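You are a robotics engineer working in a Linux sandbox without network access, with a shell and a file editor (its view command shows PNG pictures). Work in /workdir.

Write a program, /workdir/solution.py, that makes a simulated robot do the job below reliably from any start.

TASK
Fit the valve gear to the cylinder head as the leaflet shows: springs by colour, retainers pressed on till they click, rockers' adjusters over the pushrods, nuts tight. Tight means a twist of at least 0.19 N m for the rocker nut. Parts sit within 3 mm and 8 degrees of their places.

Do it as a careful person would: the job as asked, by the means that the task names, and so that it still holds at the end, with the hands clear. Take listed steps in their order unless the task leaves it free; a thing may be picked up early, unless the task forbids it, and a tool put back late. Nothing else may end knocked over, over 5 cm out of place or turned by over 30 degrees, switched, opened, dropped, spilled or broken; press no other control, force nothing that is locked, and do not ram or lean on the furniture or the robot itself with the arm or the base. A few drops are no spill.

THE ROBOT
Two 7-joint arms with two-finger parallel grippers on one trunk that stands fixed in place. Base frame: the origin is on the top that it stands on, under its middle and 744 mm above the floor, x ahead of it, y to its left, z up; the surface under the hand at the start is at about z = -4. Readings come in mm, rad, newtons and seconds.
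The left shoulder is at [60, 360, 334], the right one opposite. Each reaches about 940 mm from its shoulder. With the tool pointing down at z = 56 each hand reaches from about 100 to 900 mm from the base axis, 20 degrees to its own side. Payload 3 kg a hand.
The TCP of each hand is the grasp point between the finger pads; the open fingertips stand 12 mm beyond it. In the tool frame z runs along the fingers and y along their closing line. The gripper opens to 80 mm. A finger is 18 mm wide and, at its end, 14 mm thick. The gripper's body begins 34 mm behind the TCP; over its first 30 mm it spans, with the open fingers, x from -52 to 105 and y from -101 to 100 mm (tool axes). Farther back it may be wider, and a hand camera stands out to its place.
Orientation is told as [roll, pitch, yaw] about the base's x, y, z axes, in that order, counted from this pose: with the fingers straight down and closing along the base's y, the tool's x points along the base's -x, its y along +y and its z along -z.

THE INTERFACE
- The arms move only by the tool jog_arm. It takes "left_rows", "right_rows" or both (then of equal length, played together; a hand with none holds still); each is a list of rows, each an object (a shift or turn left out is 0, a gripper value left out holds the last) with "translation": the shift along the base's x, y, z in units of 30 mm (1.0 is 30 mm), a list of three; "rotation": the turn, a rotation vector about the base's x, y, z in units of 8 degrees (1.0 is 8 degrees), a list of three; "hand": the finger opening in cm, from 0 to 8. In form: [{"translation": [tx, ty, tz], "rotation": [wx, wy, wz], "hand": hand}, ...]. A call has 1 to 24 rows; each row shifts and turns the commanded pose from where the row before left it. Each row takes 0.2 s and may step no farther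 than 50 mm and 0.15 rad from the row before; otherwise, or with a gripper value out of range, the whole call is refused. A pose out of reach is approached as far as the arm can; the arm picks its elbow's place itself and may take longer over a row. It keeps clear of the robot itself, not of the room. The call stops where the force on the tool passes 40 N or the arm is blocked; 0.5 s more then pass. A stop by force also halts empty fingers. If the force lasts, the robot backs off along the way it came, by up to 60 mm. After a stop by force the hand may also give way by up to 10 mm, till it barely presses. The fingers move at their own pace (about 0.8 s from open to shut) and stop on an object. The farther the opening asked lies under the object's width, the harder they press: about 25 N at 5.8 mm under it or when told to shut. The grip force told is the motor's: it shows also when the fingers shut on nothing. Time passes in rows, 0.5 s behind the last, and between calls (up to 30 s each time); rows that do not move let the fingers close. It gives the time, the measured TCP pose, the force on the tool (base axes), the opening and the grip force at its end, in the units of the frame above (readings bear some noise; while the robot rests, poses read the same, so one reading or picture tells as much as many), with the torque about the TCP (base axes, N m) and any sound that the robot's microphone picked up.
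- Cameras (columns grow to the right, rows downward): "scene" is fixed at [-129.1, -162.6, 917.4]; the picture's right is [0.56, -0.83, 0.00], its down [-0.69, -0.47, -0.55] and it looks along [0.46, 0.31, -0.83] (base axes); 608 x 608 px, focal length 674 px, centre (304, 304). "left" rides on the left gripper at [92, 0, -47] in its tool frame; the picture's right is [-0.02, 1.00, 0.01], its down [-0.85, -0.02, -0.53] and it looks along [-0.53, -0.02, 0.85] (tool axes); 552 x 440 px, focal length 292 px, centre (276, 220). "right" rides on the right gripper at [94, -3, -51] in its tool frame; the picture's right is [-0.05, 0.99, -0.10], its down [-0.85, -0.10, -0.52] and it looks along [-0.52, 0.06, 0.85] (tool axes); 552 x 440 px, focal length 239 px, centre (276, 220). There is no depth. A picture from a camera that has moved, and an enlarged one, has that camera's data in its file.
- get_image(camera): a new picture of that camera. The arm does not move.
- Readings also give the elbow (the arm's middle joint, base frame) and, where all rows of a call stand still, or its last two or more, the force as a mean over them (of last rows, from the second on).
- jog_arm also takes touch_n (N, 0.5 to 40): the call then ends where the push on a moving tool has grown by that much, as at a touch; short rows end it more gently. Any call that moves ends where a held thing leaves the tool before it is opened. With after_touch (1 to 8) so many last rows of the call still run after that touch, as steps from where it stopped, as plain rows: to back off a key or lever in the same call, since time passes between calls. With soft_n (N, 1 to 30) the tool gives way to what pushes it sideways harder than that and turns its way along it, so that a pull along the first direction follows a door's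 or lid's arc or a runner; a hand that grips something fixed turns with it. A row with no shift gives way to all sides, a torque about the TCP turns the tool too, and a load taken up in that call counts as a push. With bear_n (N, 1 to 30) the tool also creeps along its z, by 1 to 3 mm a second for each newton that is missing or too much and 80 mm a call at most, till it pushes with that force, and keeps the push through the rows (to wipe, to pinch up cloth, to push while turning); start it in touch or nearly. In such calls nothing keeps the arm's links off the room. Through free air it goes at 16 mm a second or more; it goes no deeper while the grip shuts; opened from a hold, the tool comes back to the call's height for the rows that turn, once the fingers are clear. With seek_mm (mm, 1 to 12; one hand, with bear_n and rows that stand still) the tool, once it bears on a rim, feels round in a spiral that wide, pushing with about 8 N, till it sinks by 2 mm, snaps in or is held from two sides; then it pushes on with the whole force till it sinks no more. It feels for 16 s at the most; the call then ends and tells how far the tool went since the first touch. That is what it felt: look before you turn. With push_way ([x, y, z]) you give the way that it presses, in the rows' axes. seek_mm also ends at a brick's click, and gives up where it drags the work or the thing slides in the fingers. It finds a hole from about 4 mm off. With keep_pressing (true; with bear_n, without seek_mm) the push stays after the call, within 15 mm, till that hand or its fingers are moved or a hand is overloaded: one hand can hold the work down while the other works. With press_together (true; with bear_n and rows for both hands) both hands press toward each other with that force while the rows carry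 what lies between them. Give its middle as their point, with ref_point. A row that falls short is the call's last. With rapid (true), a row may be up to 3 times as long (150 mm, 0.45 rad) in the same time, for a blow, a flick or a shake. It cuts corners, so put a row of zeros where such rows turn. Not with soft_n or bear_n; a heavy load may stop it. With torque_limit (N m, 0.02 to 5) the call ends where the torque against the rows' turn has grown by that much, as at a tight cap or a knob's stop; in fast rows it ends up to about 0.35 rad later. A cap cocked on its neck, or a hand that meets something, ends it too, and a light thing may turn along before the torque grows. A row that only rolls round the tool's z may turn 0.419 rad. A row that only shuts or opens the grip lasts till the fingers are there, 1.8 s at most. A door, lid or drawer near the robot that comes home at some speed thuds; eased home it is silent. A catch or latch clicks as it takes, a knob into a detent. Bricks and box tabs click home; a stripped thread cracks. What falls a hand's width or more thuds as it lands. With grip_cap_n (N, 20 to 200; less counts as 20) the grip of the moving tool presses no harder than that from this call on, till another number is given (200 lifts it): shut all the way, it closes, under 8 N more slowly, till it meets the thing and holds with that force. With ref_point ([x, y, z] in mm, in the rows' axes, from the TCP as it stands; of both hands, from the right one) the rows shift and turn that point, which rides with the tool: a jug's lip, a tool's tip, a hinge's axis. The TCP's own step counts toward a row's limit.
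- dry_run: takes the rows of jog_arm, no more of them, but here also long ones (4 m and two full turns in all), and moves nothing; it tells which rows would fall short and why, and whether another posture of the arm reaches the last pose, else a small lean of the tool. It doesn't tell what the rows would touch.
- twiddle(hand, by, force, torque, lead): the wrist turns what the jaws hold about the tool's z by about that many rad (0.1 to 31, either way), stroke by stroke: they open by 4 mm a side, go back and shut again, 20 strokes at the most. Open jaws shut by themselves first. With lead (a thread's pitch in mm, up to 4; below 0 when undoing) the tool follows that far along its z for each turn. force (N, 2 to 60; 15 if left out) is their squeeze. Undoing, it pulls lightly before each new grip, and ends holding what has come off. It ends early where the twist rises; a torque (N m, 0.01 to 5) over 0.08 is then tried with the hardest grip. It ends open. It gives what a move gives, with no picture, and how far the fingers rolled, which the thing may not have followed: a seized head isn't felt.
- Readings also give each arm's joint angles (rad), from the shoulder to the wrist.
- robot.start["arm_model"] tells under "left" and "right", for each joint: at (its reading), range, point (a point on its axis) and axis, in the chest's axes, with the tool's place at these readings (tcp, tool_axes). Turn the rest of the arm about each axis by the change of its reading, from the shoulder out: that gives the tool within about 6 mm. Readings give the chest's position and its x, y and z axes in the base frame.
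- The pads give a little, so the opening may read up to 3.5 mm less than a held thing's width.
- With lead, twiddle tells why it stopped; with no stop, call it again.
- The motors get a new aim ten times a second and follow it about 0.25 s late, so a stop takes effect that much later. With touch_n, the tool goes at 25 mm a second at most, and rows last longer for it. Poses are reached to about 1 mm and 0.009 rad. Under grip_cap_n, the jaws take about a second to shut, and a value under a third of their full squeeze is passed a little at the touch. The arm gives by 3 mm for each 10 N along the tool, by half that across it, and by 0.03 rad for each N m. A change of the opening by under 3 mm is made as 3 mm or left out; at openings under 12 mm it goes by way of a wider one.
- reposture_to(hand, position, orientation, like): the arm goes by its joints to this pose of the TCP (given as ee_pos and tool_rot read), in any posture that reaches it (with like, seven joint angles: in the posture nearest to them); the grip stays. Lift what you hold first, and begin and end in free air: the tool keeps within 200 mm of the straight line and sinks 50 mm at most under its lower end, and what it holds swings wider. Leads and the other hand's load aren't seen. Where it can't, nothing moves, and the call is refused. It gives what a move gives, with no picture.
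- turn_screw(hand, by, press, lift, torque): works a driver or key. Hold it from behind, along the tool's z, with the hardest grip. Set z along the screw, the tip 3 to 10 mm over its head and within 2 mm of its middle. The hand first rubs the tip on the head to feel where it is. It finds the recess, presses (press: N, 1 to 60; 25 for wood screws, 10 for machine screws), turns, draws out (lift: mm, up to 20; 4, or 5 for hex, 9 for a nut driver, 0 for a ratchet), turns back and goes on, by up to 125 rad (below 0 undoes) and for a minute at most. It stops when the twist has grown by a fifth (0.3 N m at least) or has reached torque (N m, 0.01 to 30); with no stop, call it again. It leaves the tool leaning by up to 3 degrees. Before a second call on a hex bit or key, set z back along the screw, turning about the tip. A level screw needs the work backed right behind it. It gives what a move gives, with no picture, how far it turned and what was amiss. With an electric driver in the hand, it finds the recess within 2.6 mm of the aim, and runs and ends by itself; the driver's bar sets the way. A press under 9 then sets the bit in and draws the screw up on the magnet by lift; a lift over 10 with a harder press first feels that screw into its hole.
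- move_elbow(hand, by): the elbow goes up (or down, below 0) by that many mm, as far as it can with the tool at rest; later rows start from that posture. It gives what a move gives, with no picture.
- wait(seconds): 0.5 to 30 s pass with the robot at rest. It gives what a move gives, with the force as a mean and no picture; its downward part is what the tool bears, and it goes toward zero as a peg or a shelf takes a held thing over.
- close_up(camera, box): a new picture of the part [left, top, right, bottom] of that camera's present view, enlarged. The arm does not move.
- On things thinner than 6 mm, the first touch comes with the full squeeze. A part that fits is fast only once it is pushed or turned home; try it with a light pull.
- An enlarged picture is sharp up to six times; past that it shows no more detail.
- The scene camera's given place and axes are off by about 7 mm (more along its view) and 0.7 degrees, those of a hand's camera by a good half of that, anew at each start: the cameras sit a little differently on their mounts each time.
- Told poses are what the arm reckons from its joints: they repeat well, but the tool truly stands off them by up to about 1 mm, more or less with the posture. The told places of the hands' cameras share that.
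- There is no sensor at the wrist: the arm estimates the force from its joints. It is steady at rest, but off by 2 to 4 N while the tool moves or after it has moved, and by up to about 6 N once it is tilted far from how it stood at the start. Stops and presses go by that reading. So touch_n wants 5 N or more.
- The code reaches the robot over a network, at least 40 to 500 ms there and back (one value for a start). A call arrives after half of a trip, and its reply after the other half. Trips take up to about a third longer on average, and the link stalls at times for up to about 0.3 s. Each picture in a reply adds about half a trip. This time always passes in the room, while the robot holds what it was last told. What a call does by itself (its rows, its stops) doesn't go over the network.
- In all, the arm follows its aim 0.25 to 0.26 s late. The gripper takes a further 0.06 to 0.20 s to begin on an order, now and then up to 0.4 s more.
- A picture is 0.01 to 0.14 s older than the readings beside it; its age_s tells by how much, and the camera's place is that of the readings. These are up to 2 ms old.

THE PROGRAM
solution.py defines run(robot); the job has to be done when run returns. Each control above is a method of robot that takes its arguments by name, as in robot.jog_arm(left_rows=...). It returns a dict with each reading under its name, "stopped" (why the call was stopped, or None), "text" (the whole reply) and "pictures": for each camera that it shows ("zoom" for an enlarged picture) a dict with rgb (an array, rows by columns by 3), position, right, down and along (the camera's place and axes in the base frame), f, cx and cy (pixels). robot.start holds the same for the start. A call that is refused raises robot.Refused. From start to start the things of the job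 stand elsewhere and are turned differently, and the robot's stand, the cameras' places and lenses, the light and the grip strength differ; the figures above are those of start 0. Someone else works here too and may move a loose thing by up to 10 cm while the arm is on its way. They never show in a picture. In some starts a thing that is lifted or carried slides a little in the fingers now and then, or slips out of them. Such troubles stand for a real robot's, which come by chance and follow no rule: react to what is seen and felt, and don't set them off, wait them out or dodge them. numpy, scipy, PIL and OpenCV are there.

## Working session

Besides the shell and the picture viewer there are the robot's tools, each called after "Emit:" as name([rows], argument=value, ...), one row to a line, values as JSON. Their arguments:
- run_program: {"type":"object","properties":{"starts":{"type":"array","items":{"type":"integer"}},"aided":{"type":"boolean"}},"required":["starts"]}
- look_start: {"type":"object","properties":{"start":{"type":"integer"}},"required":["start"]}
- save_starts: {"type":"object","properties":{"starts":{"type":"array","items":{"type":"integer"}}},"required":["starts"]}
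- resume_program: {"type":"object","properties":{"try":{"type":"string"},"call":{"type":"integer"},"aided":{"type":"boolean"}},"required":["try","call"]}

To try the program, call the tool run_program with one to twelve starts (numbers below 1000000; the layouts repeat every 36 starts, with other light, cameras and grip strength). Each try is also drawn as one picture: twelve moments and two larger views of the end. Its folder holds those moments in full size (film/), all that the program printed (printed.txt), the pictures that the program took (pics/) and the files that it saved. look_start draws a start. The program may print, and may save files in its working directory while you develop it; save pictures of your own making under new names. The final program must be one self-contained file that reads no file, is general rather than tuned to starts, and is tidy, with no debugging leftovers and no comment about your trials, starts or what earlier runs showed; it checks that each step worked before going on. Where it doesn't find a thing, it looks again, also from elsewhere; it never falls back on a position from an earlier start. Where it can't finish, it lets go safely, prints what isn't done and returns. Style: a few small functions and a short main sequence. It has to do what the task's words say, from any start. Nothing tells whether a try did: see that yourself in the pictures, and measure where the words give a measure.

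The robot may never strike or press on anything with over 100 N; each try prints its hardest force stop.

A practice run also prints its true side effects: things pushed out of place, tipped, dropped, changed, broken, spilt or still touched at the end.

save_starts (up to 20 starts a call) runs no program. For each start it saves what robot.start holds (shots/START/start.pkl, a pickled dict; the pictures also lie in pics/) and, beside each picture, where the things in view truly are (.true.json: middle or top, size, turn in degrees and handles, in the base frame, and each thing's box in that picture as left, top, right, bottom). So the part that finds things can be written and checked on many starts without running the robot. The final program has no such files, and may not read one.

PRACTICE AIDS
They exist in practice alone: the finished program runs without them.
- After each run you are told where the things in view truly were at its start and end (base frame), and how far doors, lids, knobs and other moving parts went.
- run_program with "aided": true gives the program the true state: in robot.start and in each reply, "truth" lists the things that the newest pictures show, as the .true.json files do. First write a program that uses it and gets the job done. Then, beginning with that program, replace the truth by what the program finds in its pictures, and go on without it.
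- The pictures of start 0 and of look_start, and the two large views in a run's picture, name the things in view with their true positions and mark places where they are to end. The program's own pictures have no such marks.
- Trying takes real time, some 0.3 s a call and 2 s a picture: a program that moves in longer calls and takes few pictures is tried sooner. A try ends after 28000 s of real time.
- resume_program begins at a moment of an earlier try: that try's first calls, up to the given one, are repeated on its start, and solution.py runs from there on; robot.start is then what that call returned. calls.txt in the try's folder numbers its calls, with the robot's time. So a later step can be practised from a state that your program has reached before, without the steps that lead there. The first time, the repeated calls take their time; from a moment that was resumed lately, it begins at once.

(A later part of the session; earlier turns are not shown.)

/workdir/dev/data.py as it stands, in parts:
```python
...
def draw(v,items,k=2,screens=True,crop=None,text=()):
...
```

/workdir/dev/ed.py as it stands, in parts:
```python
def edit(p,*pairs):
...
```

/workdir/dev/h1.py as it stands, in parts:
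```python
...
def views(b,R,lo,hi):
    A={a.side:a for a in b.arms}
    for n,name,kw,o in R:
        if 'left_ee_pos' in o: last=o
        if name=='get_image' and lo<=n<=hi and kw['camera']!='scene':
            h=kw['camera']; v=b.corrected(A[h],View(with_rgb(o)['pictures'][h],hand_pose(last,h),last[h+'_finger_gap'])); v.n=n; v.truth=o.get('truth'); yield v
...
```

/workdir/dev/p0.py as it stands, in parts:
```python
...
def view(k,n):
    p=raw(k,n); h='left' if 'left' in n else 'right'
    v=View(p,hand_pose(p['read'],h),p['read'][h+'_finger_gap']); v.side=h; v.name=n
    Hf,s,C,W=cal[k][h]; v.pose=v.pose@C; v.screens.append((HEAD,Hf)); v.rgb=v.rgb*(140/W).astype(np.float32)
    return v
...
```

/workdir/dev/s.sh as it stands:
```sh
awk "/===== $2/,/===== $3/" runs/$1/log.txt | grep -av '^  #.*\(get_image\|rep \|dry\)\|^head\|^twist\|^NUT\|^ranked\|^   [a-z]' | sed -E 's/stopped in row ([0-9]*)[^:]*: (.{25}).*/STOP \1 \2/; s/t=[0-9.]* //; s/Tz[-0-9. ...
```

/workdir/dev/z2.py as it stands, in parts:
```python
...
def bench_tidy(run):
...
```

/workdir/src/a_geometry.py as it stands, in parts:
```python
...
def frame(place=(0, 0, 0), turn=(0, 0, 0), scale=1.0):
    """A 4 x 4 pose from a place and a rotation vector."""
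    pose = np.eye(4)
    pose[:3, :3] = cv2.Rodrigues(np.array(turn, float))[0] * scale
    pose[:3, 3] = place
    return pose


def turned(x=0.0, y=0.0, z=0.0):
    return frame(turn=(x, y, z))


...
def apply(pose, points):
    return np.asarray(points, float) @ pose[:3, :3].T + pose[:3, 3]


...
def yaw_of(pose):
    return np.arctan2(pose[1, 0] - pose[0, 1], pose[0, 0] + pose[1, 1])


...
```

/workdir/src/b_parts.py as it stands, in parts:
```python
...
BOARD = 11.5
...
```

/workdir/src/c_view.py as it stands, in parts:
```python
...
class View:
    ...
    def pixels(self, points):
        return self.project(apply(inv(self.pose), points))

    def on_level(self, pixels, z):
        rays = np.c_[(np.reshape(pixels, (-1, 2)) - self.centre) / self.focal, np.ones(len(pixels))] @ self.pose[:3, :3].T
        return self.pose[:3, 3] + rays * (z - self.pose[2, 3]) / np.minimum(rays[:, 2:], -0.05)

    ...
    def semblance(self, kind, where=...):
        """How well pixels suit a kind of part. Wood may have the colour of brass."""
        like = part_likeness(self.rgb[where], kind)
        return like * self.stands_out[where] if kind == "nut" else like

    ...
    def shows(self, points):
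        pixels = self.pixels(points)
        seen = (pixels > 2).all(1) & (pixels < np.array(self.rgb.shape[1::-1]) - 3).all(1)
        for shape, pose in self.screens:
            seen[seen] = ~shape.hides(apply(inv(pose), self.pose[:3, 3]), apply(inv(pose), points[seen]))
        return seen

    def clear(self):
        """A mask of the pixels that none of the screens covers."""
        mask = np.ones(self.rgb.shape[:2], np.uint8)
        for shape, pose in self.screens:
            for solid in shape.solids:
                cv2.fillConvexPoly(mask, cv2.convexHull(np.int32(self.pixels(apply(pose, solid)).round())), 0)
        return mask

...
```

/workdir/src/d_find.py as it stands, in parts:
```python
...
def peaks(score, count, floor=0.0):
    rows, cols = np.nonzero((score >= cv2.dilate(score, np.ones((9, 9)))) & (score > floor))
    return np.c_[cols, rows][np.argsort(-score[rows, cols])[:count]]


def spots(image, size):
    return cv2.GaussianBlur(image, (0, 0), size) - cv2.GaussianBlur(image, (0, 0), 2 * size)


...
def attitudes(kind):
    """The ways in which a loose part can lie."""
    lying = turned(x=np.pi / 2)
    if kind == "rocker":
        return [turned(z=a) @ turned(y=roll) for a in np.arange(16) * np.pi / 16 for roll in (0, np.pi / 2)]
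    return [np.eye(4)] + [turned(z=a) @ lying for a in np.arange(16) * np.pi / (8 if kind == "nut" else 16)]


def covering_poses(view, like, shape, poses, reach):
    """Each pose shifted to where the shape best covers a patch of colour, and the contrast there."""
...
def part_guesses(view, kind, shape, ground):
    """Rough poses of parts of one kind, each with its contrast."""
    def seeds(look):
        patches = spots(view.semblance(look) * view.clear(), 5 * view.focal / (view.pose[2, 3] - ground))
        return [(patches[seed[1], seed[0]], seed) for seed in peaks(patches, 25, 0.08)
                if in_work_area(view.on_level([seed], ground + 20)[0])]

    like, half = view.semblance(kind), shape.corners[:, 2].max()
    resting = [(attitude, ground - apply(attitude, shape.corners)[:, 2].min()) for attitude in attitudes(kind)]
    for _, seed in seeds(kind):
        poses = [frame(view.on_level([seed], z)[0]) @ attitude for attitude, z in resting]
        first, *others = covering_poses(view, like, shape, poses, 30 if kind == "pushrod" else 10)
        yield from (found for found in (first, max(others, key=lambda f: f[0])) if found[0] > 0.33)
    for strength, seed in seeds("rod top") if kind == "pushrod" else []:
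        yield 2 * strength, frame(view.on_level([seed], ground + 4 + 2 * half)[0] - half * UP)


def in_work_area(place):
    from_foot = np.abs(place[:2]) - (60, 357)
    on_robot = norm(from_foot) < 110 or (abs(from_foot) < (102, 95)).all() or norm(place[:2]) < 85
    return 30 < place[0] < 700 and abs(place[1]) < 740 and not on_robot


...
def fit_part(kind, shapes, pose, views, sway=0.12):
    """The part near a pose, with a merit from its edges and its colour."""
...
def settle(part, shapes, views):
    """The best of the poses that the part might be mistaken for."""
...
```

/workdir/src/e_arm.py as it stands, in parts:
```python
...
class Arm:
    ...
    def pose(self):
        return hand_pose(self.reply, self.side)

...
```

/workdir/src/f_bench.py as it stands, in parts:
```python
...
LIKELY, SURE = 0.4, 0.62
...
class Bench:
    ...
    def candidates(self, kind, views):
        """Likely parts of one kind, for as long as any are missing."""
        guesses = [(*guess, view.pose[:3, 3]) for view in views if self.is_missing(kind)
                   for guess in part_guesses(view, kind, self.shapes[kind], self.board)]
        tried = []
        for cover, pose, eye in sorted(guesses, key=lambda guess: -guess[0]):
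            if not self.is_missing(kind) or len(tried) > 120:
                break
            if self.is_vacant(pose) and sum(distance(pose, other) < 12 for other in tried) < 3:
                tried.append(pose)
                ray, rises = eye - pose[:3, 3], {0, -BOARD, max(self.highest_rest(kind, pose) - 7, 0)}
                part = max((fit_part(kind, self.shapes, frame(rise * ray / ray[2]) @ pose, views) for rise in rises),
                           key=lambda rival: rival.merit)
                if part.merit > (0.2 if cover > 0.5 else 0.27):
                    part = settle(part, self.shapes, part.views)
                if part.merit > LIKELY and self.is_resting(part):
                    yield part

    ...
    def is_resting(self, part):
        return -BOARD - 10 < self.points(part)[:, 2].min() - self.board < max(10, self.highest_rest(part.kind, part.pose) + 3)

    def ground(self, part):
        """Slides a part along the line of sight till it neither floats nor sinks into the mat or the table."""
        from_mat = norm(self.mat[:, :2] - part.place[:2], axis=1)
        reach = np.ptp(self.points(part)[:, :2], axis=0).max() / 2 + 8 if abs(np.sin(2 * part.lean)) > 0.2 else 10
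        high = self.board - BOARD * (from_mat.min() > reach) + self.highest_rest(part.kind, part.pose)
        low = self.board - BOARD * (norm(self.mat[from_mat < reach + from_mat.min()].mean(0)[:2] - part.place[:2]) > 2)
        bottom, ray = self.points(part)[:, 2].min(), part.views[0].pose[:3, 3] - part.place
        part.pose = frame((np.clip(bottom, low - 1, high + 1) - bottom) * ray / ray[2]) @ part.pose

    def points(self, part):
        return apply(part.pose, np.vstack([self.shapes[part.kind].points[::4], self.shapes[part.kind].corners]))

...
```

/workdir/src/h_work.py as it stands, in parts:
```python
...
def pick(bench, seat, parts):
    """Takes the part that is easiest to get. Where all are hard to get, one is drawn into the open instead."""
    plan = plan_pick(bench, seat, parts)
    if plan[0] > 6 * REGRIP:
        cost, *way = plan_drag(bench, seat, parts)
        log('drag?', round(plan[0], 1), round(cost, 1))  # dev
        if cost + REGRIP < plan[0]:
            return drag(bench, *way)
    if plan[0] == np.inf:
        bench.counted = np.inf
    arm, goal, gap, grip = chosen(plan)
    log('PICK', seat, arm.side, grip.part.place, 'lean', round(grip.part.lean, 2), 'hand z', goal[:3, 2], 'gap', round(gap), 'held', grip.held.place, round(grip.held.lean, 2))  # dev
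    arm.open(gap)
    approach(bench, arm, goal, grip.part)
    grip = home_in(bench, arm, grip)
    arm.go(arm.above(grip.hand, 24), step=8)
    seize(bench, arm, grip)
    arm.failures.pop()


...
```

View /workdir/view/a.png

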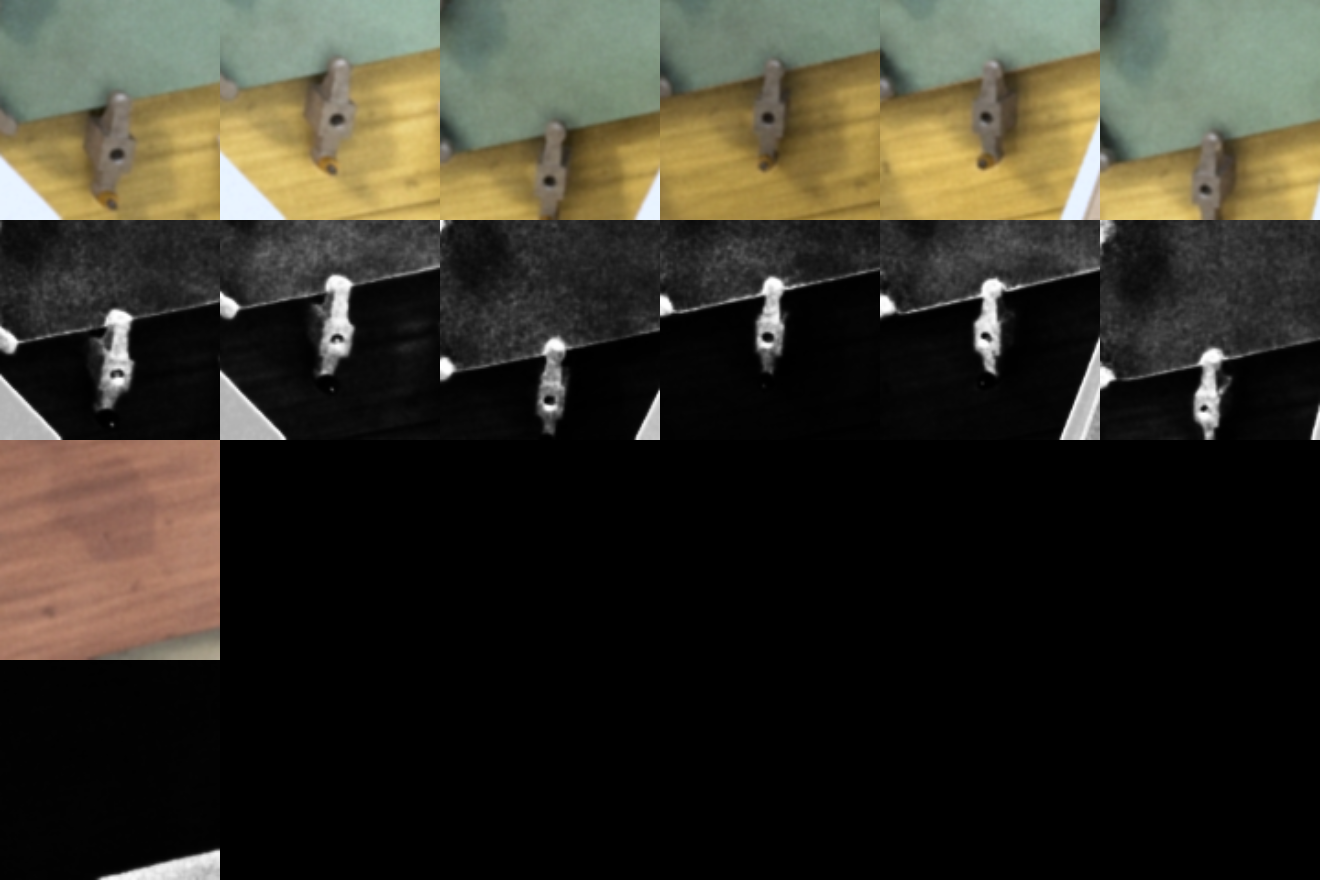

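```bash
cd /workdir; cat > dev/z4.py <<'E'
from z3 import *
b=bench_tidy('049_start105'); V=b.views(0,55)[:16]; P=np.array([520,-349,4.])
for v in V:
    if v.shows(P[None])[0]:
        patches=spots(v.semblance('rocker')*v.clear(),5*v.focal/(v.pose[2,3]-b.board)); S=peaks(patches,400,0.0); d=norm(S-v.pixels(P),axis=1)
        print(v.n,v.pixels(P),[(int(i),round(float(patches[S[i][1],S[i][0]]),2),round(d[i])) for i in np.nonzero(d<25)[0]], 'nvalid',sum(in_work_area(v.on_level([s],b.board+20)[0]) for s in peaks(patches,400,.08)))
        shape=b.shapes['rocker']; resting=[(a,b.board-apply(a,shape.corners)[:,2].min()) for a in attitudes('rocker')]
        for i in np.nonzero(d<25)[0]:
            c,p=max(covering_poses(v,v.semblance('rocker'),shape,[frame(v.on_level([S[i]],z)[0])@a for a,z in resting],10),key=lambda f:f[0]); 
            q=fit_part('rocker',b.shapes,p,V); s=settle(q,b.shapes,q.views); print('   ',round(c,2),p[:3,3],'->',q.place,round(q.merit,2),s.place,round(s.lean,2),round(yaw_of(s.pose),2),round(s.merit,2))
b=bench_tidy('049_start103'); V=b.views(0,55)[:16]; p=[p for p in b.loose if p.kind=='pushrod'][0]; q=fit_part('pushrod',b.shapes,p.pose,V); print(q.merit,[v.n for v in q.views],[(v.n,round(v.shows(b.points(p)).mean(),2)) for v in V])
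cv2.imwrite('view/a.png',np.hstack([draw(v,[(b.shapes['pushrod'],p.pose)],1) for v in q.views])[...,::-1])
E
export OMP_NUM_THREADS=1 OPENBLAS_NUM_THREADS=1; python3 dev/z4.py; sed -n 73,150p src/c_view.py
```

```text
28 [461.25 399.19] [(9, 0.24, 6), (11, 0.21, 9)] nvalid 28
    0.32 [ 514.78 -355.35   12.62] -> [ 514.6  -355.16   11.91] 0.0 [ 514.19 -345.35   13.23] 1.03 -1.68 0.44
    0.28 [ 518.54 -352.23   12.62] -> [ 519.09 -351.59   11.54] -0.0 [ 520.63 -348.9     1.3 ] 0.13 -1.76 0.64
30 [459.1  380.79] [(8, 0.25, 7), (11, 0.22, 9)] nvalid 32
    0.32 [ 514.64 -355.11   12.62] -> [ 514.58 -355.17   11.93] 0.01 [ 514.38 -345.41   13.09] 1.04 -1.69 0.44
    0.32 [ 517.02 -355.33   12.62] -> [ 516.49 -355.88   12.12] -0.02 [ 520.65 -348.93    1.28] 0.13 -1.76 0.64
36 [217.71 413.57] [(6, 0.27, 25), (13, 0.2, 6), (15, 0.18, 9)] nvalid 44
    0.23 [ 491.73 -342.93   11.62] -> [ 491.35 -343.54   12.61] -0.0 [ 494.45 -336.13   16.33] 1.38 -1.52 0.35
    0.24 [ 499.67 -344.61   12.62] -> [ 500.77 -344.23   11.68] -0.06 [ 501.86 -349.93    6.77] 1.36 -2.01 0.41
    0.22 [ 518.11 -347.45   12.62] -> [ 520.09 -348.81    9.17] 0.06 [ 520.68 -348.91    1.23] 0.13 -1.76 0.64
38 [211.03 332.71] [(7, 0.29, 25), (12, 0.27, 7), (17, 0.17, 8)] nvalid 63
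    0.28 [ 495.18 -342.18   11.62] -> [ 495.53 -342.16   11.13] 0.04 [ 506.3  -345.84   13.94] 1.75 -1.58 0.43
    0.33 [ 517.33 -346.58   11.62] -> [ 518.25 -347.16    7.45] 0.09 [ 520.63 -348.89    1.3 ] 0.13 -1.76 0.64
    0.33 [ 518.16 -346.35   12.62] -> [ 519.77 -348.67    9.56] 0.06 [ 520.68 -348.91    1.23] 0.13 -1.76 0.64
40 [ 97.83 327.64] [(7, 0.29, 23), (8, 0.27, 5), (9, 0.25, 9)] nvalid 71
    0.27 [ 496.31 -339.77   11.62] -> [ 494.85 -339.52   12.55] 0.05 [ 494.74 -337.2    10.45] 1.34 -1.44 0.34
    0.33 [ 517.82 -342.92   11.62] -> [ 518.02 -345.5     8.16] 0.06 [ 520.63 -348.88    1.3 ] 0.13 -1.76 0.64
    0.32 [ 519.91 -343.68   12.62] -> [ 521.31 -344.57   13.38] 0.01 [ 520.66 -348.92    1.27] 0.13 -1.76 0.64
42 [106.33 418.27] [(7, 0.29, 23), (9, 0.28, 4), (13, 0.25, 8)] nvalid 43
    0.27 [ 491.47 -338.73   11.62] -> [ 492.19 -339.21   11.3 ] 0.06 [ 493.41 -341.3     4.41] 1.87 -1.41 0.34
    0.29 [ 513.06 -342.07   11.62] -> [ 515.1  -344.49   11.54] 0.02 [ 520.67 -348.91    1.23] 0.13 -1.76 0.64
    0.27 [ 517.08 -348.35   12.62] -> [ 517.28 -347.64   10.85] 0.08 [ 517.68 -353.41    7.02] 2.19 -2.0 0.44
0.8701591011098431 [21] [(9, np.float64(0.0)), (11, np.float64(0.0)), (13, np.float64(0.0)), (15, np.float64(0.0)), (17, np.float64(0.0)), (19, np.float64(0.0)), (21, np.float64(0.46)), (23, np.float64(0.0)), (29, np.float64(0.0)), (31, np.float64(0.0)), (33, np.float64(0.0)), (35, np.float64(0.0)), (37, np.float64(0.0)), (39, np.float64(0.0)), (41, np.float64(0.0)), (43, np.float64(0.0))]

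    def shows(self, points):
        pixels = self.pixels(points)
        seen = (pixels > 2).all(1) & (pixels < np.array(self.rgb.shape[1::-1]) - 3).all(1)
        for shape, pose in self.screens:
            seen[seen] = ~shape.hides(apply(inv(pose), self.pose[:3, 3]), apply(inv(pose), points[seen]))
        return seen

    def clear(self):
        """A mask of the pixels that none of the screens covers."""
        mask = np.ones(self.rgb.shape[:2], np.uint8)
        for shape, pose in self.screens:
            for solid in shape.solids:
                cv2.fillConvexPoly(mask, cv2.convexHull(np.int32(self.pixels(apply(pose, solid)).round())), 0)
        return mask

    def outline(self, shape, pose):
        """The shape's edge points in sight and their directions, in its own frame."""
        index = shape.edges(apply(inv(pose), self.pose[:3, 3]))
        index = index[self.shows(apply(pose, shape.points[index]))]
        return shape.points[index], shape.tangents[index]

    def match(self, points, tangents, relative, reach):
        """The picture's nearest edges across an outline: their pixels, normals and strengths."""
        pixels = self.project(apply(relative, points))
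        along = self.project(apply(relative, points + 0.1 * tangents)) - pixels
        along /= norm(along, axis=1, keepdims=True) + 1e-9
        normal = along[:, ::-1] * (1, -1)
        step = max(0.5, reach / 12)
        offsets = np.arange(-reach - 2 * step, reach + 2.01 * step, step)
        lines = pixels[:, None] + offsets[:, None] * normal[:, None]
        profile = sum(self.colours(lines + k * along[:, None]) for k in (-1.5, 0, 1.5)) / 3
        slope = norm(profile[:, 2:] - profile[:, :-2], axis=2) / (2 * step) / (profile.mean((1, 2)) + 25)[:, None]
        a, m, b = slope[:, :-2], slope[:, 1:-1], slope[:, 2:]
        merit = ((m >= a) & (m > b)) * m / (m + 0.1) * np.exp(-(offsets[2:-2] / reach) ** 2)
        k = np.arange(len(pixels)), merit.argmax(1)
        shift = offsets[2 + k[1]] + step * np.clip(0.5 * (b[k] - a[k]) / (2 * m[k] - a[k] - b[k] + 1e-9), -1, 1)
        return pixels + shift[:, None] * normal, normal, (merit[k] > 0) * m[k] ** 2 / (m[k] ** 2 + 0.06 ** 2)


def adjust(sightings, spread, reaches):
    """Robust least squares for the x that lays each (shape, view, place), at place(x), on the view's edges."""
    spread = np.array(spread, float)
    x, support = np.zeros(len(spread)), 0.0
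    for n, reach in enumerate(reaches):
        if n % 3 == 0:
            outlines = [(view, place, *view.outline(shape, place(x * spread))) for shape, view, place in sightings]
        rows, strengths = [], []
        for view, place, points, tangents in outlines:
            if len(points) > 8:
                poses = inv(view.pose) @ [place((x + dx) * spread) for dx in np.r_[[0 * x], 1e-3 * np.eye(len(x))]]
                target, normal, strength = view.match(points, tangents, poses[0], reach)
                rows.append([((view.project(apply(pose, points)) - target) * normal).sum(1) for pose in poses])
                strengths.append(strength)
        if not rows:
            return x * spread, 0.0
        rows, strength = np.hstack(rows), np.concatenate(strengths)
        error, slopes, step = rows[0], (rows[1:] - rows[0]).T / 1e-3, 0 * x
        for _ in range(5):
            weight = strength / (1 + ((error + slopes @ step) / max(0.5, reach / 4)) ** 2) / reach ** 2
            step = -np.linalg.solve(slopes.T @ (slopes * weight[:, None]) + np.eye(len(x)), slopes.T @ (weight * error) + x)
        x += step
        support = np.mean(strength * np.exp(-(error + slopes @ step) ** 2))
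    return x * spread, support


def fit(shape, pose, views, spread, reaches):
    """The pose, moved and turned about its own axes, that suits the views best, and its share of true edges."""
    def place(x):
        return pose @ frame(x[:3], x[3:])

    best, support = adjust([(shape, view, place) for view in views], spread, reaches)
    return place(best), support
```

View /workdir/view/a.png

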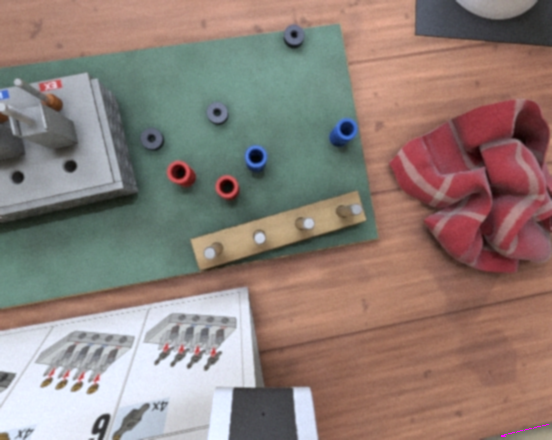

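```bash
cd /workdir; cp -r src dev/src_bak8; cat dev/r1.py; tail -5 dev/r1.out; cat > dev/z4.py <<'E'
from z3 import *
b=bench_tidy('049_start105'); V=b.views(0,55)[:16]; P=np.array([520,-349,4.])
for v in V:
    if v.shows(P[None])[0]:
        patches=spots(v.semblance('rocker')*v.clear(),5*v.focal/(v.pose[2,3]-b.board)); S=peaks(patches,400,0.0); d=norm(S-v.pixels(P),axis=1)
        shape=b.shapes['rocker']; resting=[(a,b.board-apply(a,shape.corners)[:,2].min()) for a in attitudes('rocker')]
        for i in np.nonzero(d<15)[0]:
            c,p=max(covering_poses(v,v.semblance('rocker'),shape,[frame(v.on_level([S[i]],z)[0])@a for a,z in resting],10),key=lambda f:f[0]); ray=v.pose[:3,3]-p[:3,3]
            print(v.n,round(c,2),np.array([fit_part('rocker',b.shapes,frame(r*ray/ray[2])@p@turned(z=e),V).merit for e in (0,np.pi) for r in (0,-BOARD)]))
E
export OMP_NUM_THREADS=1 OPENBLAS_NUM_THREADS=1; python3 dev/z4.py
```

```text
# stock regression: r1.py [substring...]; writes runs/X/stock.pkl
from t5 import *
import p4, multiprocessing as mp
def one(f):
    p4.log=lambda *a:None
    b,V,T=bench_for(f,16); t0=time.time(); b.take_stock(V)
    pickle.dump({k:getattr(b,k) for k in ('leaflet','cloths','rack','mat','bare','wall','colours')}|dict(loose=[(p.kind,p.pose,p.merit) for p in b.loose]),open(f'/workdir/runs/{f}/stock.pkl','wb'))
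    return ' '.join([f[:3],f[9:],str(len(b.loose)),''.join(c[0] for c in b.colours),f't{time.time()-t0:.0f}',f'min {min(p.merit for p in b.loose):.2f}',*compare(b.loose,all_truth(f))])
if __name__=='__main__':
    R=[f for f in RUNS if (not sys.argv[1:] or f[9:] in sys.argv[1:]) and f not in('028_start42','028_start45')]
    with mp.Pool(2) as P:
        for s in P.imap(one,R): print(s,flush=True)
030 67 20 rbbr t41 min 0.53
030 68 19 rbbr t57 min 0.44
030 69 20 rbbr t53 min 0.56
030 70 20 rbbr t65 min 0.54
030 71 20 rbbr t46 min 0.57
28 0.32 [0.   0.11 0.36 0.41]
28 0.28 [-0.    0.01  0.37  0.41]
30 0.32 [0.01 0.11 0.36 0.41]
30 0.32 [-0.02  0.13  0.36  0.4 ]
36 0.24 [-0.06  0.03  0.32  0.33]
36 0.22 [0.06 0.04 0.48 0.43]
38 0.33 [0.09 0.22 0.44 0.64]
38 0.33 [0.06 0.06 0.47 0.47]
40 0.33 [0.06 0.22 0.42 0.64]
40 0.32 [0.01 0.06 0.39 0.46]
42 0.29 [0.02 0.22 0.4  0.64]
42 0.27 [ 0.08 -0.    0.38  0.33]
```

```bash
cd /workdir/dev; python3 - <<'E'
from ed import edit
edit('d_find.py',("if found[0] > 0.33)","if found[0] > 0.26)"))
edit('f_bench.py',("""                part = max((fit_part(kind, self.shapes, frame(rise * ray / ray[2]) @ pose, views) for rise in rises),
                           key=lambda rival: rival.merit)
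""","""                part = max((fit_part(kind, self.shapes, frame(rise * ray / ray[2]) @ pose @ turned(z=end), views)
                            for rise in rises for end in {0, np.pi * (kind == "rocker")}), key=lambda rival: rival.merit)
"""),
("""                if part.merit > LIKELY and self.is_resting(part):
""","""                if part.merit > LIKELY and self.is_resting(part) and self.is_seen_whole(part):
"""),
("""    def ground(self, part):
""","""    def is_seen_whole(self, part):
        return sum(view.shows(self.points(part)).mean() for view in part.views) > 0.7

    def ground(self, part):
"""))
edit('h_work.py',("""    if plan[0] == np.inf:
        bench.counted = np.inf
""","""    if plan[0] == np.inf:
        bench.counted = np.inf
        bench.mistaken += [part for part in parts if part.kind == seat.kind]
"""))
E
cd /workdir; cp dev/r1.out dev/r1_old.out; export OMP_NUM_THREADS=1 OPENBLAS_NUM_THREADS=1; rm runs/049*/tcal.pkl
nohup sh -c 'python3 dev/z2.py 049_start103 049_start105 > /tmp/a.out 2>&1; python3 dev/r1.py > dev/r1.out 2>&1' >/dev/null 2>&1 &
cat > solution.py <<'E'
def run(robot):
    print([l for l in robot.start["text"].split("\n") if "stop" in l or "time" in l])
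E
```

```text
(no output)
```

Emit:
resume_program(try="049_start105", call=398)

```text
start 105: the program ran to its end; ended at 858 s after 0 calls; force stops 1, the hardest at 134 N; side effects: none; picture: runs/051_start105/film.png
truly, at the start (base frame, mm): cylinder head middle [305.0, -106.0, 62.0], turned -87.0 degrees; red valve spring middle [288.0, 99.0, 20.0], turned 13.0 degrees; pushrod middle [398.0, 61.0, 42.0], turned -91.0 degrees; rocker arm middle [520.0, -349.0, 4.0], turned -101.0 degrees; blue valve spring middle [282.0, 216.0, 20.0], turned -77.0 degrees; pushrod middle [388.0, 112.0, 42.0], turned 82.0 degrees; rocker arm middle [220.0, -384.0, 2.0], turned -17.0 degrees; blue valve spring middle [320.0, 72.0, 20.0], turned -117.0 degrees; pushrod middle [379.0, 162.0, 42.0], turned 3.0 degrees; rocker arm middle [383.0, -419.0, 14.0], turned 80.0 degrees; red valve spring middle [288.0, 167.0, 20.0], turned -64.0 degrees; pushrod middle [369.0, 212.0, 42.0], turned 84.0 degrees; rocker arm middle [471.0, -443.0, 14.0], turned 134.0 degrees; spring retainer middle [99.0, 185.0, -5.0], turned 110.0 degrees; rocker nut middle [239.0, -272.0, 12.0], turned -170.0 degrees; spring retainer middle [223.0, 164.0, 7.0], turned 74.0 degrees
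truly, at the end (base frame, mm): cylinder head middle [305.0, -106.0, 62.0], turned -87.0 degrees; red valve spring middle [266.0, -28.0, 67.0], turned 34.0 degrees; pushrod middle [398.0, 61.0, 42.0], turned -91.0 degrees; rocker arm middle [520.0, -349.0, 4.0], turned -101.0 degrees; blue valve spring middle [272.0, -134.0, 67.0], turned 168.0 degrees; pushrod middle [388.0, 112.0, 42.0], turned 82.0 degrees; rocker arm middle [220.0, -384.0, 2.0], turned -17.0 degrees; blue valve spring middle [269.0, -81.0, 67.0], turned -141.0 degrees; pushrod middle [379.0, 162.0, 42.0], turned 3.0 degrees; rocker arm middle [383.0, -419.0, 14.0], turned 80.0 degrees; red valve spring middle [275.0, -187.0, 67.0], turned -38.0 degrees; pushrod middle [369.0, 212.0, 42.0], turned 84.0 degrees; rocker arm middle [471.0, -443.0, 14.0], turned 134.0 degrees; spring retainer middle [275.0, -187.0, 89.0], turned -143.0 degrees; rocker nut middle [239.0, -272.0, 12.0], turned -170.0 degrees; spring retainer middle [272.0, -134.0, 89.0], turned -25.0 degrees
['time_s: 857.4', 'stops so far: 1, the hardest at 134 N']
```

```bash
cat /tmp/a.out | grep -v "spring\|nut\|retainer"; cat /workdir/dev/r1.out
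```

```text
049_start103 [ 338.55 -179.09   55.18] 0.9258276390182867 12.591079394806428
   rocker [ 243.53 -363.36    9.07] 0.05 0.79
   rocker [ 503.38 -495.95   20.12] 0.02 0.78
   rocker [ 224.   -281.63    9.47] 1.57 0.73
   rocker [ 530.15 -571.41    8.55] 0.01 0.71
   pushrod [409.49  78.22  45.46] 0.0 0.53
   pushrod [395.22 122.85  46.96] 0.0 0.53
   pushrod [380.92 167.24  46.15] 0.0 0.53
   pushrod [423.41  35.45  42.7 ] 0.0 0.51
049_start105 [ 303.17 -106.01   49.42] 1.022120992294163 2.3989818591436816
   rocker [ 220.66 -383.67   -0.63] 0.03 0.78
   rocker [ 383.11 -418.67   11.52] 0.03 0.7
   rocker [ 471.11 -442.54   11.14] 0.03 0.66
   rocker [ 520.67 -348.91    1.26] 0.13 0.64
   pushrod [369.34 211.66  41.28] 0.0 0.6
   pushrod [398.05  61.42  41.97] 0.0 0.56
   pushrod [379.03 161.58  41.26] 0.0 0.55
   pushrod [388.64 111.21  41.26] 0.0 0.54
025 36 20 rbbr t44 min 0.59
025 38 20 rbbr t52 min 0.55
025 39 20 rbbr t56 min 0.48
027 1 20 rbbr t45 min 0.59
027 10 20 rbbr t63 min 0.54 EXTRA nut [ 228. -305.   10.] 1.56 0.59
027 13 20 rbbr t45 min 0.52
027 2 20 rbbr t70 min 0.51 EXTRA nut [ 287. -269.   11.] 1.52 0.51
027 27 20 rbbr t43 min 0.48
027 7 20 rbbr t49 min 0.53
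028 40 20 rbbr t43 min 0.61 BAD rocker [177.0, -234.0, 8.0] 0 [(17, 0.63)]
028 41 20 rbbr t43 min 0.59
028 44 20 rbbr t54 min 0.53
028 46 20 rbbr t65 min 0.55 EXTRA nut [ 228. -306.   10.] 1.56 0.62
028 47 20 rbbr t40 min 0.59
028 48 20 rbbr t49 min 0.49 EXTRA retainer [320. 274.   7.] 0.00 0.49
028 49 20 rbbr t40 min 0.52
028 50 20 rbbr t45 min 0.58 EXTRA retainer [206. 248.  10.] 0.79 0.78 EXTRA nut [ 148. -236.   12.] 1.60 0.62
028 51 20 rbbr t47 min 0.51
028 52 20 rbbr t42 min 0.50
029 42 20 rbbr t47 min 0.42
029 45 20 rbbr t39 min 0.46
029 53 20 rbbr t42 min 0.56
029 54 20 rbbr t44 min 0.56
029 55 20 rbbr t62 min 0.62
029 56 20 rbbr t43 min 0.59
029 57 20 rbbr t66 min 0.53
029 58 20 rbbr t46 min 0.59
029 59 20 rbbr t52 min 0.56
029 60 20 rbbr t42 min 0.60
030 61 20 rbbr t50 min 0.59
030 62 20 rbbr t42 min 0.46
030 64 20 rbbr t42 min 0.60
030 65 20 rbbr t57 min 0.47
```

```bash
cd /workdir; grep -ah -B2 "touch_n': 27" runs/046_start4[0256]/log.txt | grep -av '^--' | cut -c1-215 | sed 's/stopped in/@/; s/(.* hand): the push.*//' | head -48; cat > solution.py <<'E'
def show(r, s):
    print(r["time_s"], r[s+"_ee_pos"], r[s+"_tool_rot"], r[s+"_wrist_force"], r[s+"_finger_gap"], [l[:120] for l in r["text"].split("\n") if "stop" in l or "heard" in l])
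def run(robot):
    s = min(("left", "right"), key=lambda s: robot.start[s + "_ee_pos"][2])
    show(robot.start, s)
    show(robot.jog_arm(**{s + "_rows": [{"translation": [0, 0, -1 / 30]}] * 18}, touch_n=27), s)
E
sleep 45; tail -7 dev/r1.out; pgrep -f r1.py | wc -l
```

```text
  #259 jog r t=504.1 {'touch_n': 6} [262.1, 148.4, 109.2] [0.002, 0.0, -0.031] F[-1.6, 0.1, 1.6] Tz0.12 g13.3/0.7 @ row 18 (right hand): the force on the tool changed by as much as was asked; the commanded 
top [ 0.3  -0.05  2.07]
  #260 jog r t=507.5 {'touch_n': 27} [261.9, 148.8, 108.3] [0.002, 0.0, -0.031] F[0.4, 1.4, 0.3] Tz0.16 g13.3/0.1 heard: snap @ row 14 (right hand): the force on the tool changed by as much as was asked; th
  #295 jog r t=571.0 {'touch_n': 6} [261.2, 98.3, 109.4] [0.0, 0.0, 0.234] F[1.1, 0.8, 0.8] Tz0.22 g13.6/0.2 @ row 16 (right hand): the force on the tool changed by as much as was asked; the commanded pose 
top [0.35 0.44 2.57]
  #296 jog r t=574.5 {'touch_n': 27} [261.3, 98.2, 108.2] [0.0, 0.0, 0.234] F[0.3, 2.0, 0.8] Tz0.07 g13.6/0.3 heard: snap @ row 14 (right hand): the force on the tool changed by as much as was asked; the co
  #364 jog l t=707.3 {'touch_n': 6} [260.3, 46.9, 109.6] [-0.004, 0.0, -0.03] F[-1.8, 0.5, 3.0] Tz0.06 g13.0/0.4 @ row 17 (left hand): the force on the tool changed by as much as was asked; the commanded po
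top [ 0.22 -0.26  2.05]
  #365 jog l t=710.3 {'touch_n': 27} [260.2, 47.4, 108.4] [-0.002, 0.002, -0.03] F[-1.7, -0.2, 0.7] Tz0.04 g13.0/0.1 heard: snap @ row 12 (left hand): the force on the tool changed by as much as was asked; 
  #434 jog r t=835.4 {'touch_n': 6} [258.7, -2.9, 109.4] [0.002, 0.0, 0.237] F[0.6, 2.1, 2.6] Tz0.06 g13.3/0.0 @ row 17 (right hand): the force on the tool changed by as much as was asked; the commanded pos
top [0.7  0.7  1.94]
  #435 jog r t=838.7 {'touch_n': 27} [258.4, -3.2, 108.4] [0.0, 0.002, 0.237] F[-1.2, 2.1, 0.9] Tz0.07 g13.3/0.1 heard: snap @ row 14 (right hand): the force on the tool changed by as much as was asked; the
  #318 jog r t=615.1 {'touch_n': 6} [228.3, -50.1, 117.0] [0.004, 0.0, -0.025] F[-1.5, -0.1, 1.3] Tz0.07 g13.6/0.2 @ row 18 (right hand): the force on the tool changed by as much as was asked; the commanded
top [0.23 0.39 1.76]
  #319 jog r t=618.4 {'touch_n': 27} [228.1, -49.9, 115.9] [0.004, 0.0, -0.025] F[-1.7, 1.3, 2.6] Tz0.03 g13.3/0.0 heard: snap @ row 14 (right hand): the force on the tool changed by as much as was asked; t
  #358 jog l t=687.8 {'touch_n': 6} [241.8, -104.7, 117.2] [-0.002, 0.002, -0.016] F[-1.0, 0.2, 1.0] Tz0.03 g13.6/0.0 @ row 17 (left hand): the force on the tool changed by as much as was asked; the command
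top [ 0.58 -0.11  1.69]
  #359 jog l t=691.3 {'touch_n': 27} [241.9, -105.4, 115.8] [0.0, 0.002, -0.016] F[-1.0, -0.2, 2.2] Tz0.01 g13.6/0.3 heard: snap @ row 14 (left hand): the force on the tool changed by as much as was asked; 
  #395 jog l t=752.4 {'touch_n': 6} [254.6, -159.4, 117.0] [0.002, 0.0, -0.024] F[-0.8, 0.6, 1.0] Tz0.03 g13.1/0.1 @ row 18 (left hand): the force on the tool changed by as much as was asked; the commanded 
top [ 0.01 -0.46  1.46]
  #396 jog l t=756.1 {'touch_n': 27} [254.7, -159.5, 116.0] [0.002, 0.0, -0.024] F[-0.6, 0.7, 1.4] Tz0.01 g13.1/0.1 heard: snap @ row 15 (left hand): the force on the tool changed by as much as was asked; t
  #429 jog l t=810.5 {'touch_n': 6} [268.4, -213.8, 117.2] [0.002, 0.002, -0.023] F[-0.4, 0.0, 2.3] Tz0.03 g13.3/0.1 @ row 18 (left hand): the force on the tool changed by as much as was asked; the commande
top [ 0.13 -0.48  1.66]
  #430 jog l t=814.5 {'touch_n': 27} [268.2, -214.5, 115.8] [0.002, 0.002, -0.024] F[-0.4, -0.3, 2.0] Tz-0.01 g13.3/0.1 heard: snap @ row 17 (left hand): the force on the tool changed by as much as was aske
  #425 jog r t=872.1 {'touch_n': 6} [259.4, -43.6, 115.3] [0.0, 0.002, 0.171] F[0.1, -0.6, 1.0] Tz0.15 g12.9/0.0 @ row 16 (right hand): the force on the tool changed by as much as was asked; the commanded p
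top [0.42 0.01 1.9 ]
  #426 jog r t=875.1 {'touch_n': 27} [259.5, -43.4, 114.1] [0.0, 0.003, 0.171] F[-1.4, -1.0, 0.7] Tz0.07 g12.9/0.0 heard: snap @ row 12 (right hand): the force on the tool changed by as much as was asked; t
  #463 jog r t=943.8 {'touch_n': 6} [268.5, -97.4, 115.2] [0.0, 0.005, 0.166] F[0.0, 1.0, 0.3] Tz0.11 g12.9/0.1 @ row 19 (right hand): the force on the tool changed by as much as was asked; the commanded po
top [0.24 0.67 1.76]
  #464 jog r t=947.0 {'touch_n': 27} [268.1, -98.0, 114.3] [-0.002, 0.005, 0.166] F[-0.5, -0.1, 0.2] Tz0.01 g12.9/0.0 heard: snap @ row 13 (right hand): the force on the tool changed by as much as was asked
  #504 jog l t=1018.8 {'touch_n': 6} [277.8, -152.5, 115.1] [0.0, -0.002, -0.09] F[0.0, 0.8, 2.2] Tz0.04 g13.3/0.1 @ row 16 (left hand): the force on the tool changed by as much as was asked; the commanded 
top [-0.34 -0.28  2.1 ]
  #505 jog l t=1022.7 {'touch_n': 27} [277.8, -153.3, 114.1] [0.002, 0.0, -0.09] F[0.5, 0.7, 2.0] Tz0.02 g13.3/0.1 heard: snap @ row 16 (left hand): the force on the tool changed by as much as was asked; th
  #547 jog l t=1094.8 {'touch_n': 6} [287.6, -207.4, 115.3] [0.002, 0.002, 0.171] F[-0.8, 2.2, 1.3] Tz0.04 g13.3/0.0 @ row 17 (left hand): the force on the tool changed by as much as was asked; the commande
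top [ 0.43 -0.75  1.96]
  #548 jog l t=1098.8 {'touch_n': 27} [287.4, -207.9, 114.2] [0.002, 0.002, 0.171] F[-0.1, 0.4, 1.5] Tz0.06 g13.3/0.1 heard: snap @ row 16 (left hand): the force on the tool changed by as much as was asked;
  #328 jog r t=682.4 {'touch_n': 6} [226.7, 165.1, 114.8] [-0.003, -0.003, 0.033] F[-1.7, 0.2, -0.4] Tz0.19 g13.6/0.1 @ row 18 (right hand): the force on the tool changed by as much as was asked; the comman
top [0.82 0.26 0.87]
  #329 jog r t=685.9 {'touch_n': 27} [226.2, 164.8, 114.0] [-0.003, -0.002, 0.033] F[-0.8, 0.3, 0.8] Tz0.31 g13.4/0.1 heard: snap @ row 14 (right hand): the force on the tool changed by as much as was asked
  #400 jog r t=822.2 {'touch_n': 6} [228.1, 111.6, 114.9] [0.0, -0.003, 0.299] F[-2.5, 0.8, 0.8] Tz0.11 g12.8/0.1 @ row 17 (right hand): the force on the tool changed by as much as was asked; the commanded 
top [0.21 0.6  1.18]
  #401 jog r t=825.6 {'touch_n': 27} [227.9, 111.1, 114.0] [-0.002, -0.002, 0.299] F[-3.2, 0.8, 1.4] Tz-0.04 g12.8/0.0 heard: snap @ row 14 (right hand): the force on the tool changed by as much as was aske
  #519 jog r t=1063.3 {'touch_n': 6} [230.1, 56.4, 114.9] [0.0, 0.0, 0.288] F[-0.9, 0.5, 0.1] Tz0.19 g12.6/0.0 @ row 17 (right hand): the force on the tool changed by as much as was asked; the commanded pos
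top [ 0.29 -0.1   1.24]
  #520 jog r t=1066.5 {'touch_n': 27} [229.9, 56.4, 113.8] [0.0, 0.0, 0.288] F[-1.2, 0.7, -0.7] Tz0.21 g12.6/0.1 heard: snap @ row 13 (right hand): the force on the tool changed by as much as was asked; the
  #587 jog l t=1184.6 {'touch_n': 6} [232.0, 2.4, 115.2] [-0.002, -0.002, 0.035] F[0.0, -1.8, 1.2] Tz-0.01 g12.6/0.0 @ row 16 (left hand): the force on the tool changed by as much as was asked; the commande
top [ 0.26 -0.51  1.61]
  #588 jog l t=1188.0 {'touch_n': 27} [232.2, 2.3, 114.1] [0.0, 0.0, 0.035] F[-0.9, 0.0, 3.7] Tz0.04 g12.6/0.2 heard: snap @ row 14 (left hand): the force on the tool changed by as much as was asked; the co
030 65 20 rbbr t57 min 0.47
030 66 20 rbbr t40 min 0.50
030 67 20 rbbr t38 min 0.53
030 68 19 rbbr t61 min 0.44
030 69 20 rbbr t38 min 0.56
030 70 20 rbbr t62 min 0.54
030 71 20 rbbr t44 min 0.57
0
```

Emit:
resume_program(try="049_start105", call=327)

```text
start 105: the program ran to its end; ended at 703 s after 1 calls; force stops 1, the hardest at 148 N; side effects: head retainer1 is still touched; picture: runs/052_start105/film.png
truly, at the start (base frame, mm): cylinder head middle [305.0, -106.0, 62.0], turned -87.0 degrees; red valve spring middle [288.0, 99.0, 20.0], turned 13.0 degrees; pushrod middle [398.0, 61.0, 42.0], turned -91.0 degrees; rocker arm middle [520.0, -349.0, 4.0], turned -101.0 degrees; blue valve spring middle [282.0, 216.0, 20.0], turned -77.0 degrees; pushrod middle [388.0, 112.0, 42.0], turned 82.0 degrees; rocker arm middle [220.0, -384.0, 2.0], turned -17.0 degrees; blue valve spring middle [320.0, 72.0, 20.0], turned -117.0 degrees; pushrod middle [379.0, 162.0, 42.0], turned 3.0 degrees; rocker arm middle [383.0, -419.0, 14.0], turned 80.0 degrees; red valve spring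 middle [288.0, 167.0, 20.0], turned -64.0 degrees; pushrod middle [369.0, 212.0, 42.0], turned 84.0 degrees; rocker arm middle [471.0, -443.0, 14.0], turned 134.0 degrees; spring retainer middle [99.0, 185.0, -5.0], turned 110.0 degrees; rocker nut middle [239.0, -272.0, 12.0], turned -170.0 degrees; spring retainer middle [223.0, 164.0, 7.0], turned 74.0 degrees
truly, at the end (base frame, mm): cylinder head middle [305.0, -106.0, 62.0], turned -87.0 degrees; red valve spring middle [266.0, -28.0, 67.0], turned 34.0 degrees; pushrod middle [398.0, 61.0, 42.0], turned -91.0 degrees; rocker arm middle [520.0, -349.0, 4.0], turned -101.0 degrees; blue valve spring middle [272.0, -134.0, 67.0], turned 168.0 degrees; pushrod middle [388.0, 112.0, 42.0], turned 82.0 degrees; rocker arm middle [220.0, -384.0, 2.0], turned -17.0 degrees; blue valve spring middle [269.0, -81.0, 67.0], turned -141.0 degrees; pushrod middle [379.0, 162.0, 42.0], turned 3.0 degrees; red valve spring middle [274.0, -187.0, 67.0], turned -38.0 degrees; pushrod middle [369.0, 212.0, 42.0], turned 84.0 degrees; spring retainer middle [99.0, 185.0, -5.0], turned 110.0 degrees; rocker nut middle [239.0, -272.0, 12.0], turned -170.0 degrees; spring retainer middle [272.0, -134.0, 89.0], turned -25.0 degrees; spring retainer middle [269.0, -81.0, 89.0], turned 93.0 degrees; rocker nut middle [296.0, -455.0, 12.0], turned -143.0 degrees
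699.7 [272.4, -134.0, 107.0] [0.003, 0.0, 0.32] [-0.9, 0.1, -0.2] 13.4 ['stopped in row 16 (right hand): the force on the tool changed by as much as was asked; the commanded pose now lies on th']
702.6 [273.2, -132.9, 106.3] [0.002, 0.002, 0.323] [0.9, -0.1, 0.3] 13.4 ['heard: snap', 'stops so far: 1, the hardest at 148 N', 'stopped in row 8 (right hand): the force on the tool passed its limit at 148 N (the readings are from after the stop); t']
```

```bash
cd /workdir; cat > solution.py <<'E'
import numpy as np, re
def show(r, s, tag=''):
    print(tag, r[s+"_ee_pos"], r[s+"_wrist_force"], r[s+"_torque"][:2], r[s+"_finger_gap"], r.get("heard", ""), re.findall(r"row \d+|limit at \d+", r["text"]))
def run(robot):
    s = "right"
    jog = lambda rows, **k: robot.jog_arm(**{s + "_rows": rows}, **k)
    down = lambda d, n=1: [{"translation": [0, 0, -d / 30]}] * n
    for n in range(12):
        r = jog(down(0.35, 2)); show(r, s, n)
        if r["stopped"] or r[s+"_wrist_force"][2] > 27: break
    jog(down(-1, 10))
    for n in range(5):
        jog(down(1.4, 10), touch_n=6)
        show(jog(down(1, 18), touch_n=27), s, 'again'); jog(down(-1, 3))
E
```

```text
(no output)
```

Emit:
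resume_program(try="049_start105", call=327)

```text
start 105: the program ran to its end; ended at 739 s after 20 calls; force stops 5, the hardest at 67 N; side effects: the hand isn't clear of head retainer2; picture: runs/053_start105/film.png
truly, at the start (base frame, mm): cylinder head middle [305.0, -106.0, 62.0], turned -87.0 degrees; red valve spring middle [288.0, 99.0, 20.0], turned 13.0 degrees; pushrod middle [398.0, 61.0, 42.0], turned -91.0 degrees; rocker arm middle [520.0, -349.0, 4.0], turned -101.0 degrees; blue valve spring middle [282.0, 216.0, 20.0], turned -77.0 degrees; pushrod middle [388.0, 112.0, 42.0], turned 82.0 degrees; rocker arm middle [220.0, -384.0, 2.0], turned -17.0 degrees; blue valve spring middle [320.0, 72.0, 20.0], turned -117.0 degrees; pushrod middle [379.0, 162.0, 42.0], turned 3.0 degrees; rocker arm middle [383.0, -419.0, 14.0], turned 80.0 degrees; red valve spring middle [288.0, 167.0, 20.0], turned -64.0 degrees; pushrod middle [369.0, 212.0, 42.0], turned 84.0 degrees; rocker arm middle [471.0, -443.0, 14.0], turned 134.0 degrees; spring retainer middle [99.0, 185.0, -5.0], turned 110.0 degrees; rocker nut middle [239.0, -272.0, 12.0], turned -170.0 degrees; spring retainer middle [223.0, 164.0, 7.0], turned 74.0 degrees
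truly, at the end (base frame, mm): cylinder head middle [305.0, -105.0, 62.0], turned -87.0 degrees; red valve spring middle [266.0, -28.0, 67.0], turned 34.0 degrees; pushrod middle [398.0, 61.0, 42.0], turned -91.0 degrees; rocker arm middle [520.0, -349.0, 4.0], turned -101.0 degrees; blue valve spring middle [272.0, -134.0, 67.0], turned 168.0 degrees; pushrod middle [388.0, 112.0, 42.0], turned 82.0 degrees; rocker arm middle [220.0, -384.0, 2.0], turned -17.0 degrees; blue valve spring middle [269.0, -81.0, 67.0], turned -141.0 degrees; pushrod middle [379.0, 162.0, 42.0], turned 3.0 degrees; red valve spring middle [275.0, -187.0, 67.0], turned -38.0 degrees; pushrod middle [369.0, 212.0, 42.0], turned 84.0 degrees; spring retainer middle [99.0, 185.0, -5.0], turned 110.0 degrees; rocker nut middle [239.0, -272.0, 12.0], turned -170.0 degrees; spring retainer middle [273.0, -134.0, 89.0], turned -25.0 degrees; spring retainer middle [270.0, -81.0, 89.0], turned 93.0 degrees; rocker nut middle [296.0, -455.0, 12.0], turned -143.0 degrees
0 [272.5, -133.8, 106.9] [-0.3, 0.3, 1.3] [0.01, -0.02] 13.4  []
1 [272.5, -133.9, 106.9] [-0.7, -0.2, 5.2] [-0.25, -0.01] 13.4  []
2 [272.7, -133.7, 106.8] [-1.0, 0.1, 5.0] [-0.19, 0.0] 13.4  []
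3 [272.7, -133.5, 105.8] [0.1, 1.0, 9.5] [-0.02, 0.14] 13.4 snap ['row 1', 'limit at 67']
again [273.0, -133.2, 107.0] [0.3, 1.3, 1.1] [-0.21, 0.03] 13.4  ['row 3', 'limit at 40']
again [272.2, -132.9, 106.4] [0.3, -1.0, 0.5] [0.02, 0.02] 13.4  ['row 8']
again [272.8, -133.4, 106.4] [-0.9, -0.6, 0.4] [0.05, -0.08] 13.4  ['row 8']
again [272.5, -133.2, 106.5] [0.2, 0.4, 0.6] [-0.02, -0.05] 13.4  ['row 8']
again [272.8, -132.9, 106.3] [0.2, 0.7, 0.7] [-0.11, -0.06] 13.4  ['row 8']
```

```bash
cd /workdir; cat > dev/x_head.py <<'E'
import numpy as np, re
from scipy.spatial.transform import Rotation as Ro
class H:
    def __init__(h, robot, s):
        h.robot, h.s, h.r = robot, s, robot.start; h.p0 = np.array(h.r[s+"_ee_pos"]); h.y0 = h.r[s+"_tool_rot"][2]
    def jog(h, rows, **k):
        h.r = h.robot.jog_arm(**{h.s + "_rows": rows}, **k); m = re.findall(r"limit at (\d+)", h.r["text"]); return (m[0] if m else '.') + 's' * ('snap' in h.r.get('heard', ''))
    def down(h, d, n=1, **k): return h.jog([{"translation": [0, 0, -d / 30]}] * n, **k)
    def to(h, d=(0, 0, 0), yaw=0, tilt=(0, 0), gap=None, up=5):
        R = Ro.from_euler('z', h.y0 + yaw); p = h.p0 + R.apply(d) + (0, 0, up); R = R * Ro.from_rotvec((*tilt, 0))
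        w = (R * Ro.from_euler('xyz', h.r[h.s+"_tool_rot"]).inv()).as_rotvec(); n = int(np.linalg.norm(w) / .14) + 1
        t = p - h.r[h.s+"_ee_pos"] - np.array((0, 0, 5)); rows = [{"translation": [0, 0, 5 / 30]}] + [{"translation": (t / 30 / n).tolist(), "rotation": (np.degrees(w) / 8 / n).tolist()}] * n
        h.jog(rows)
        if gap is not None and abs(gap - h.r[h.s+"_finger_gap"]) > .8: h.jog([{"hand": gap / 10 + .6}]); h.jog([{"hand": gap / 10}])
    def test(h, n=3, **k):
        out = []
        for _ in range(n):
            h.to(**k); out.append(h.down(1.4, 9, touch_n=6) + '/' + h.down(1, 18, touch_n=27))
        print(k, *out, round(h.r[h.s+"_ee_pos"][2], 1))
E
cat dev/x_head.py > solution.py; cat >> solution.py <<'E'
def run(robot):
    h = H(robot, "right"); print(robot.start["right_joint angles"])
    h.test()
    for g in (10, 16, 19, 21): h.test(gap=g)
    for y in (0.13, 0.26, -0.4): h.test(gap=13.4, yaw=y)
    for t in ((0.04, 0), (0, 0.04), (0, -0.1)): h.test(tilt=t)
    for by in (-120, 240):
        h.to(up=30); h.r = robot.move_elbow(hand="right", by=by); print(h.r["right_joint angles"]); h.test()
E
```

```text
(no output)
```

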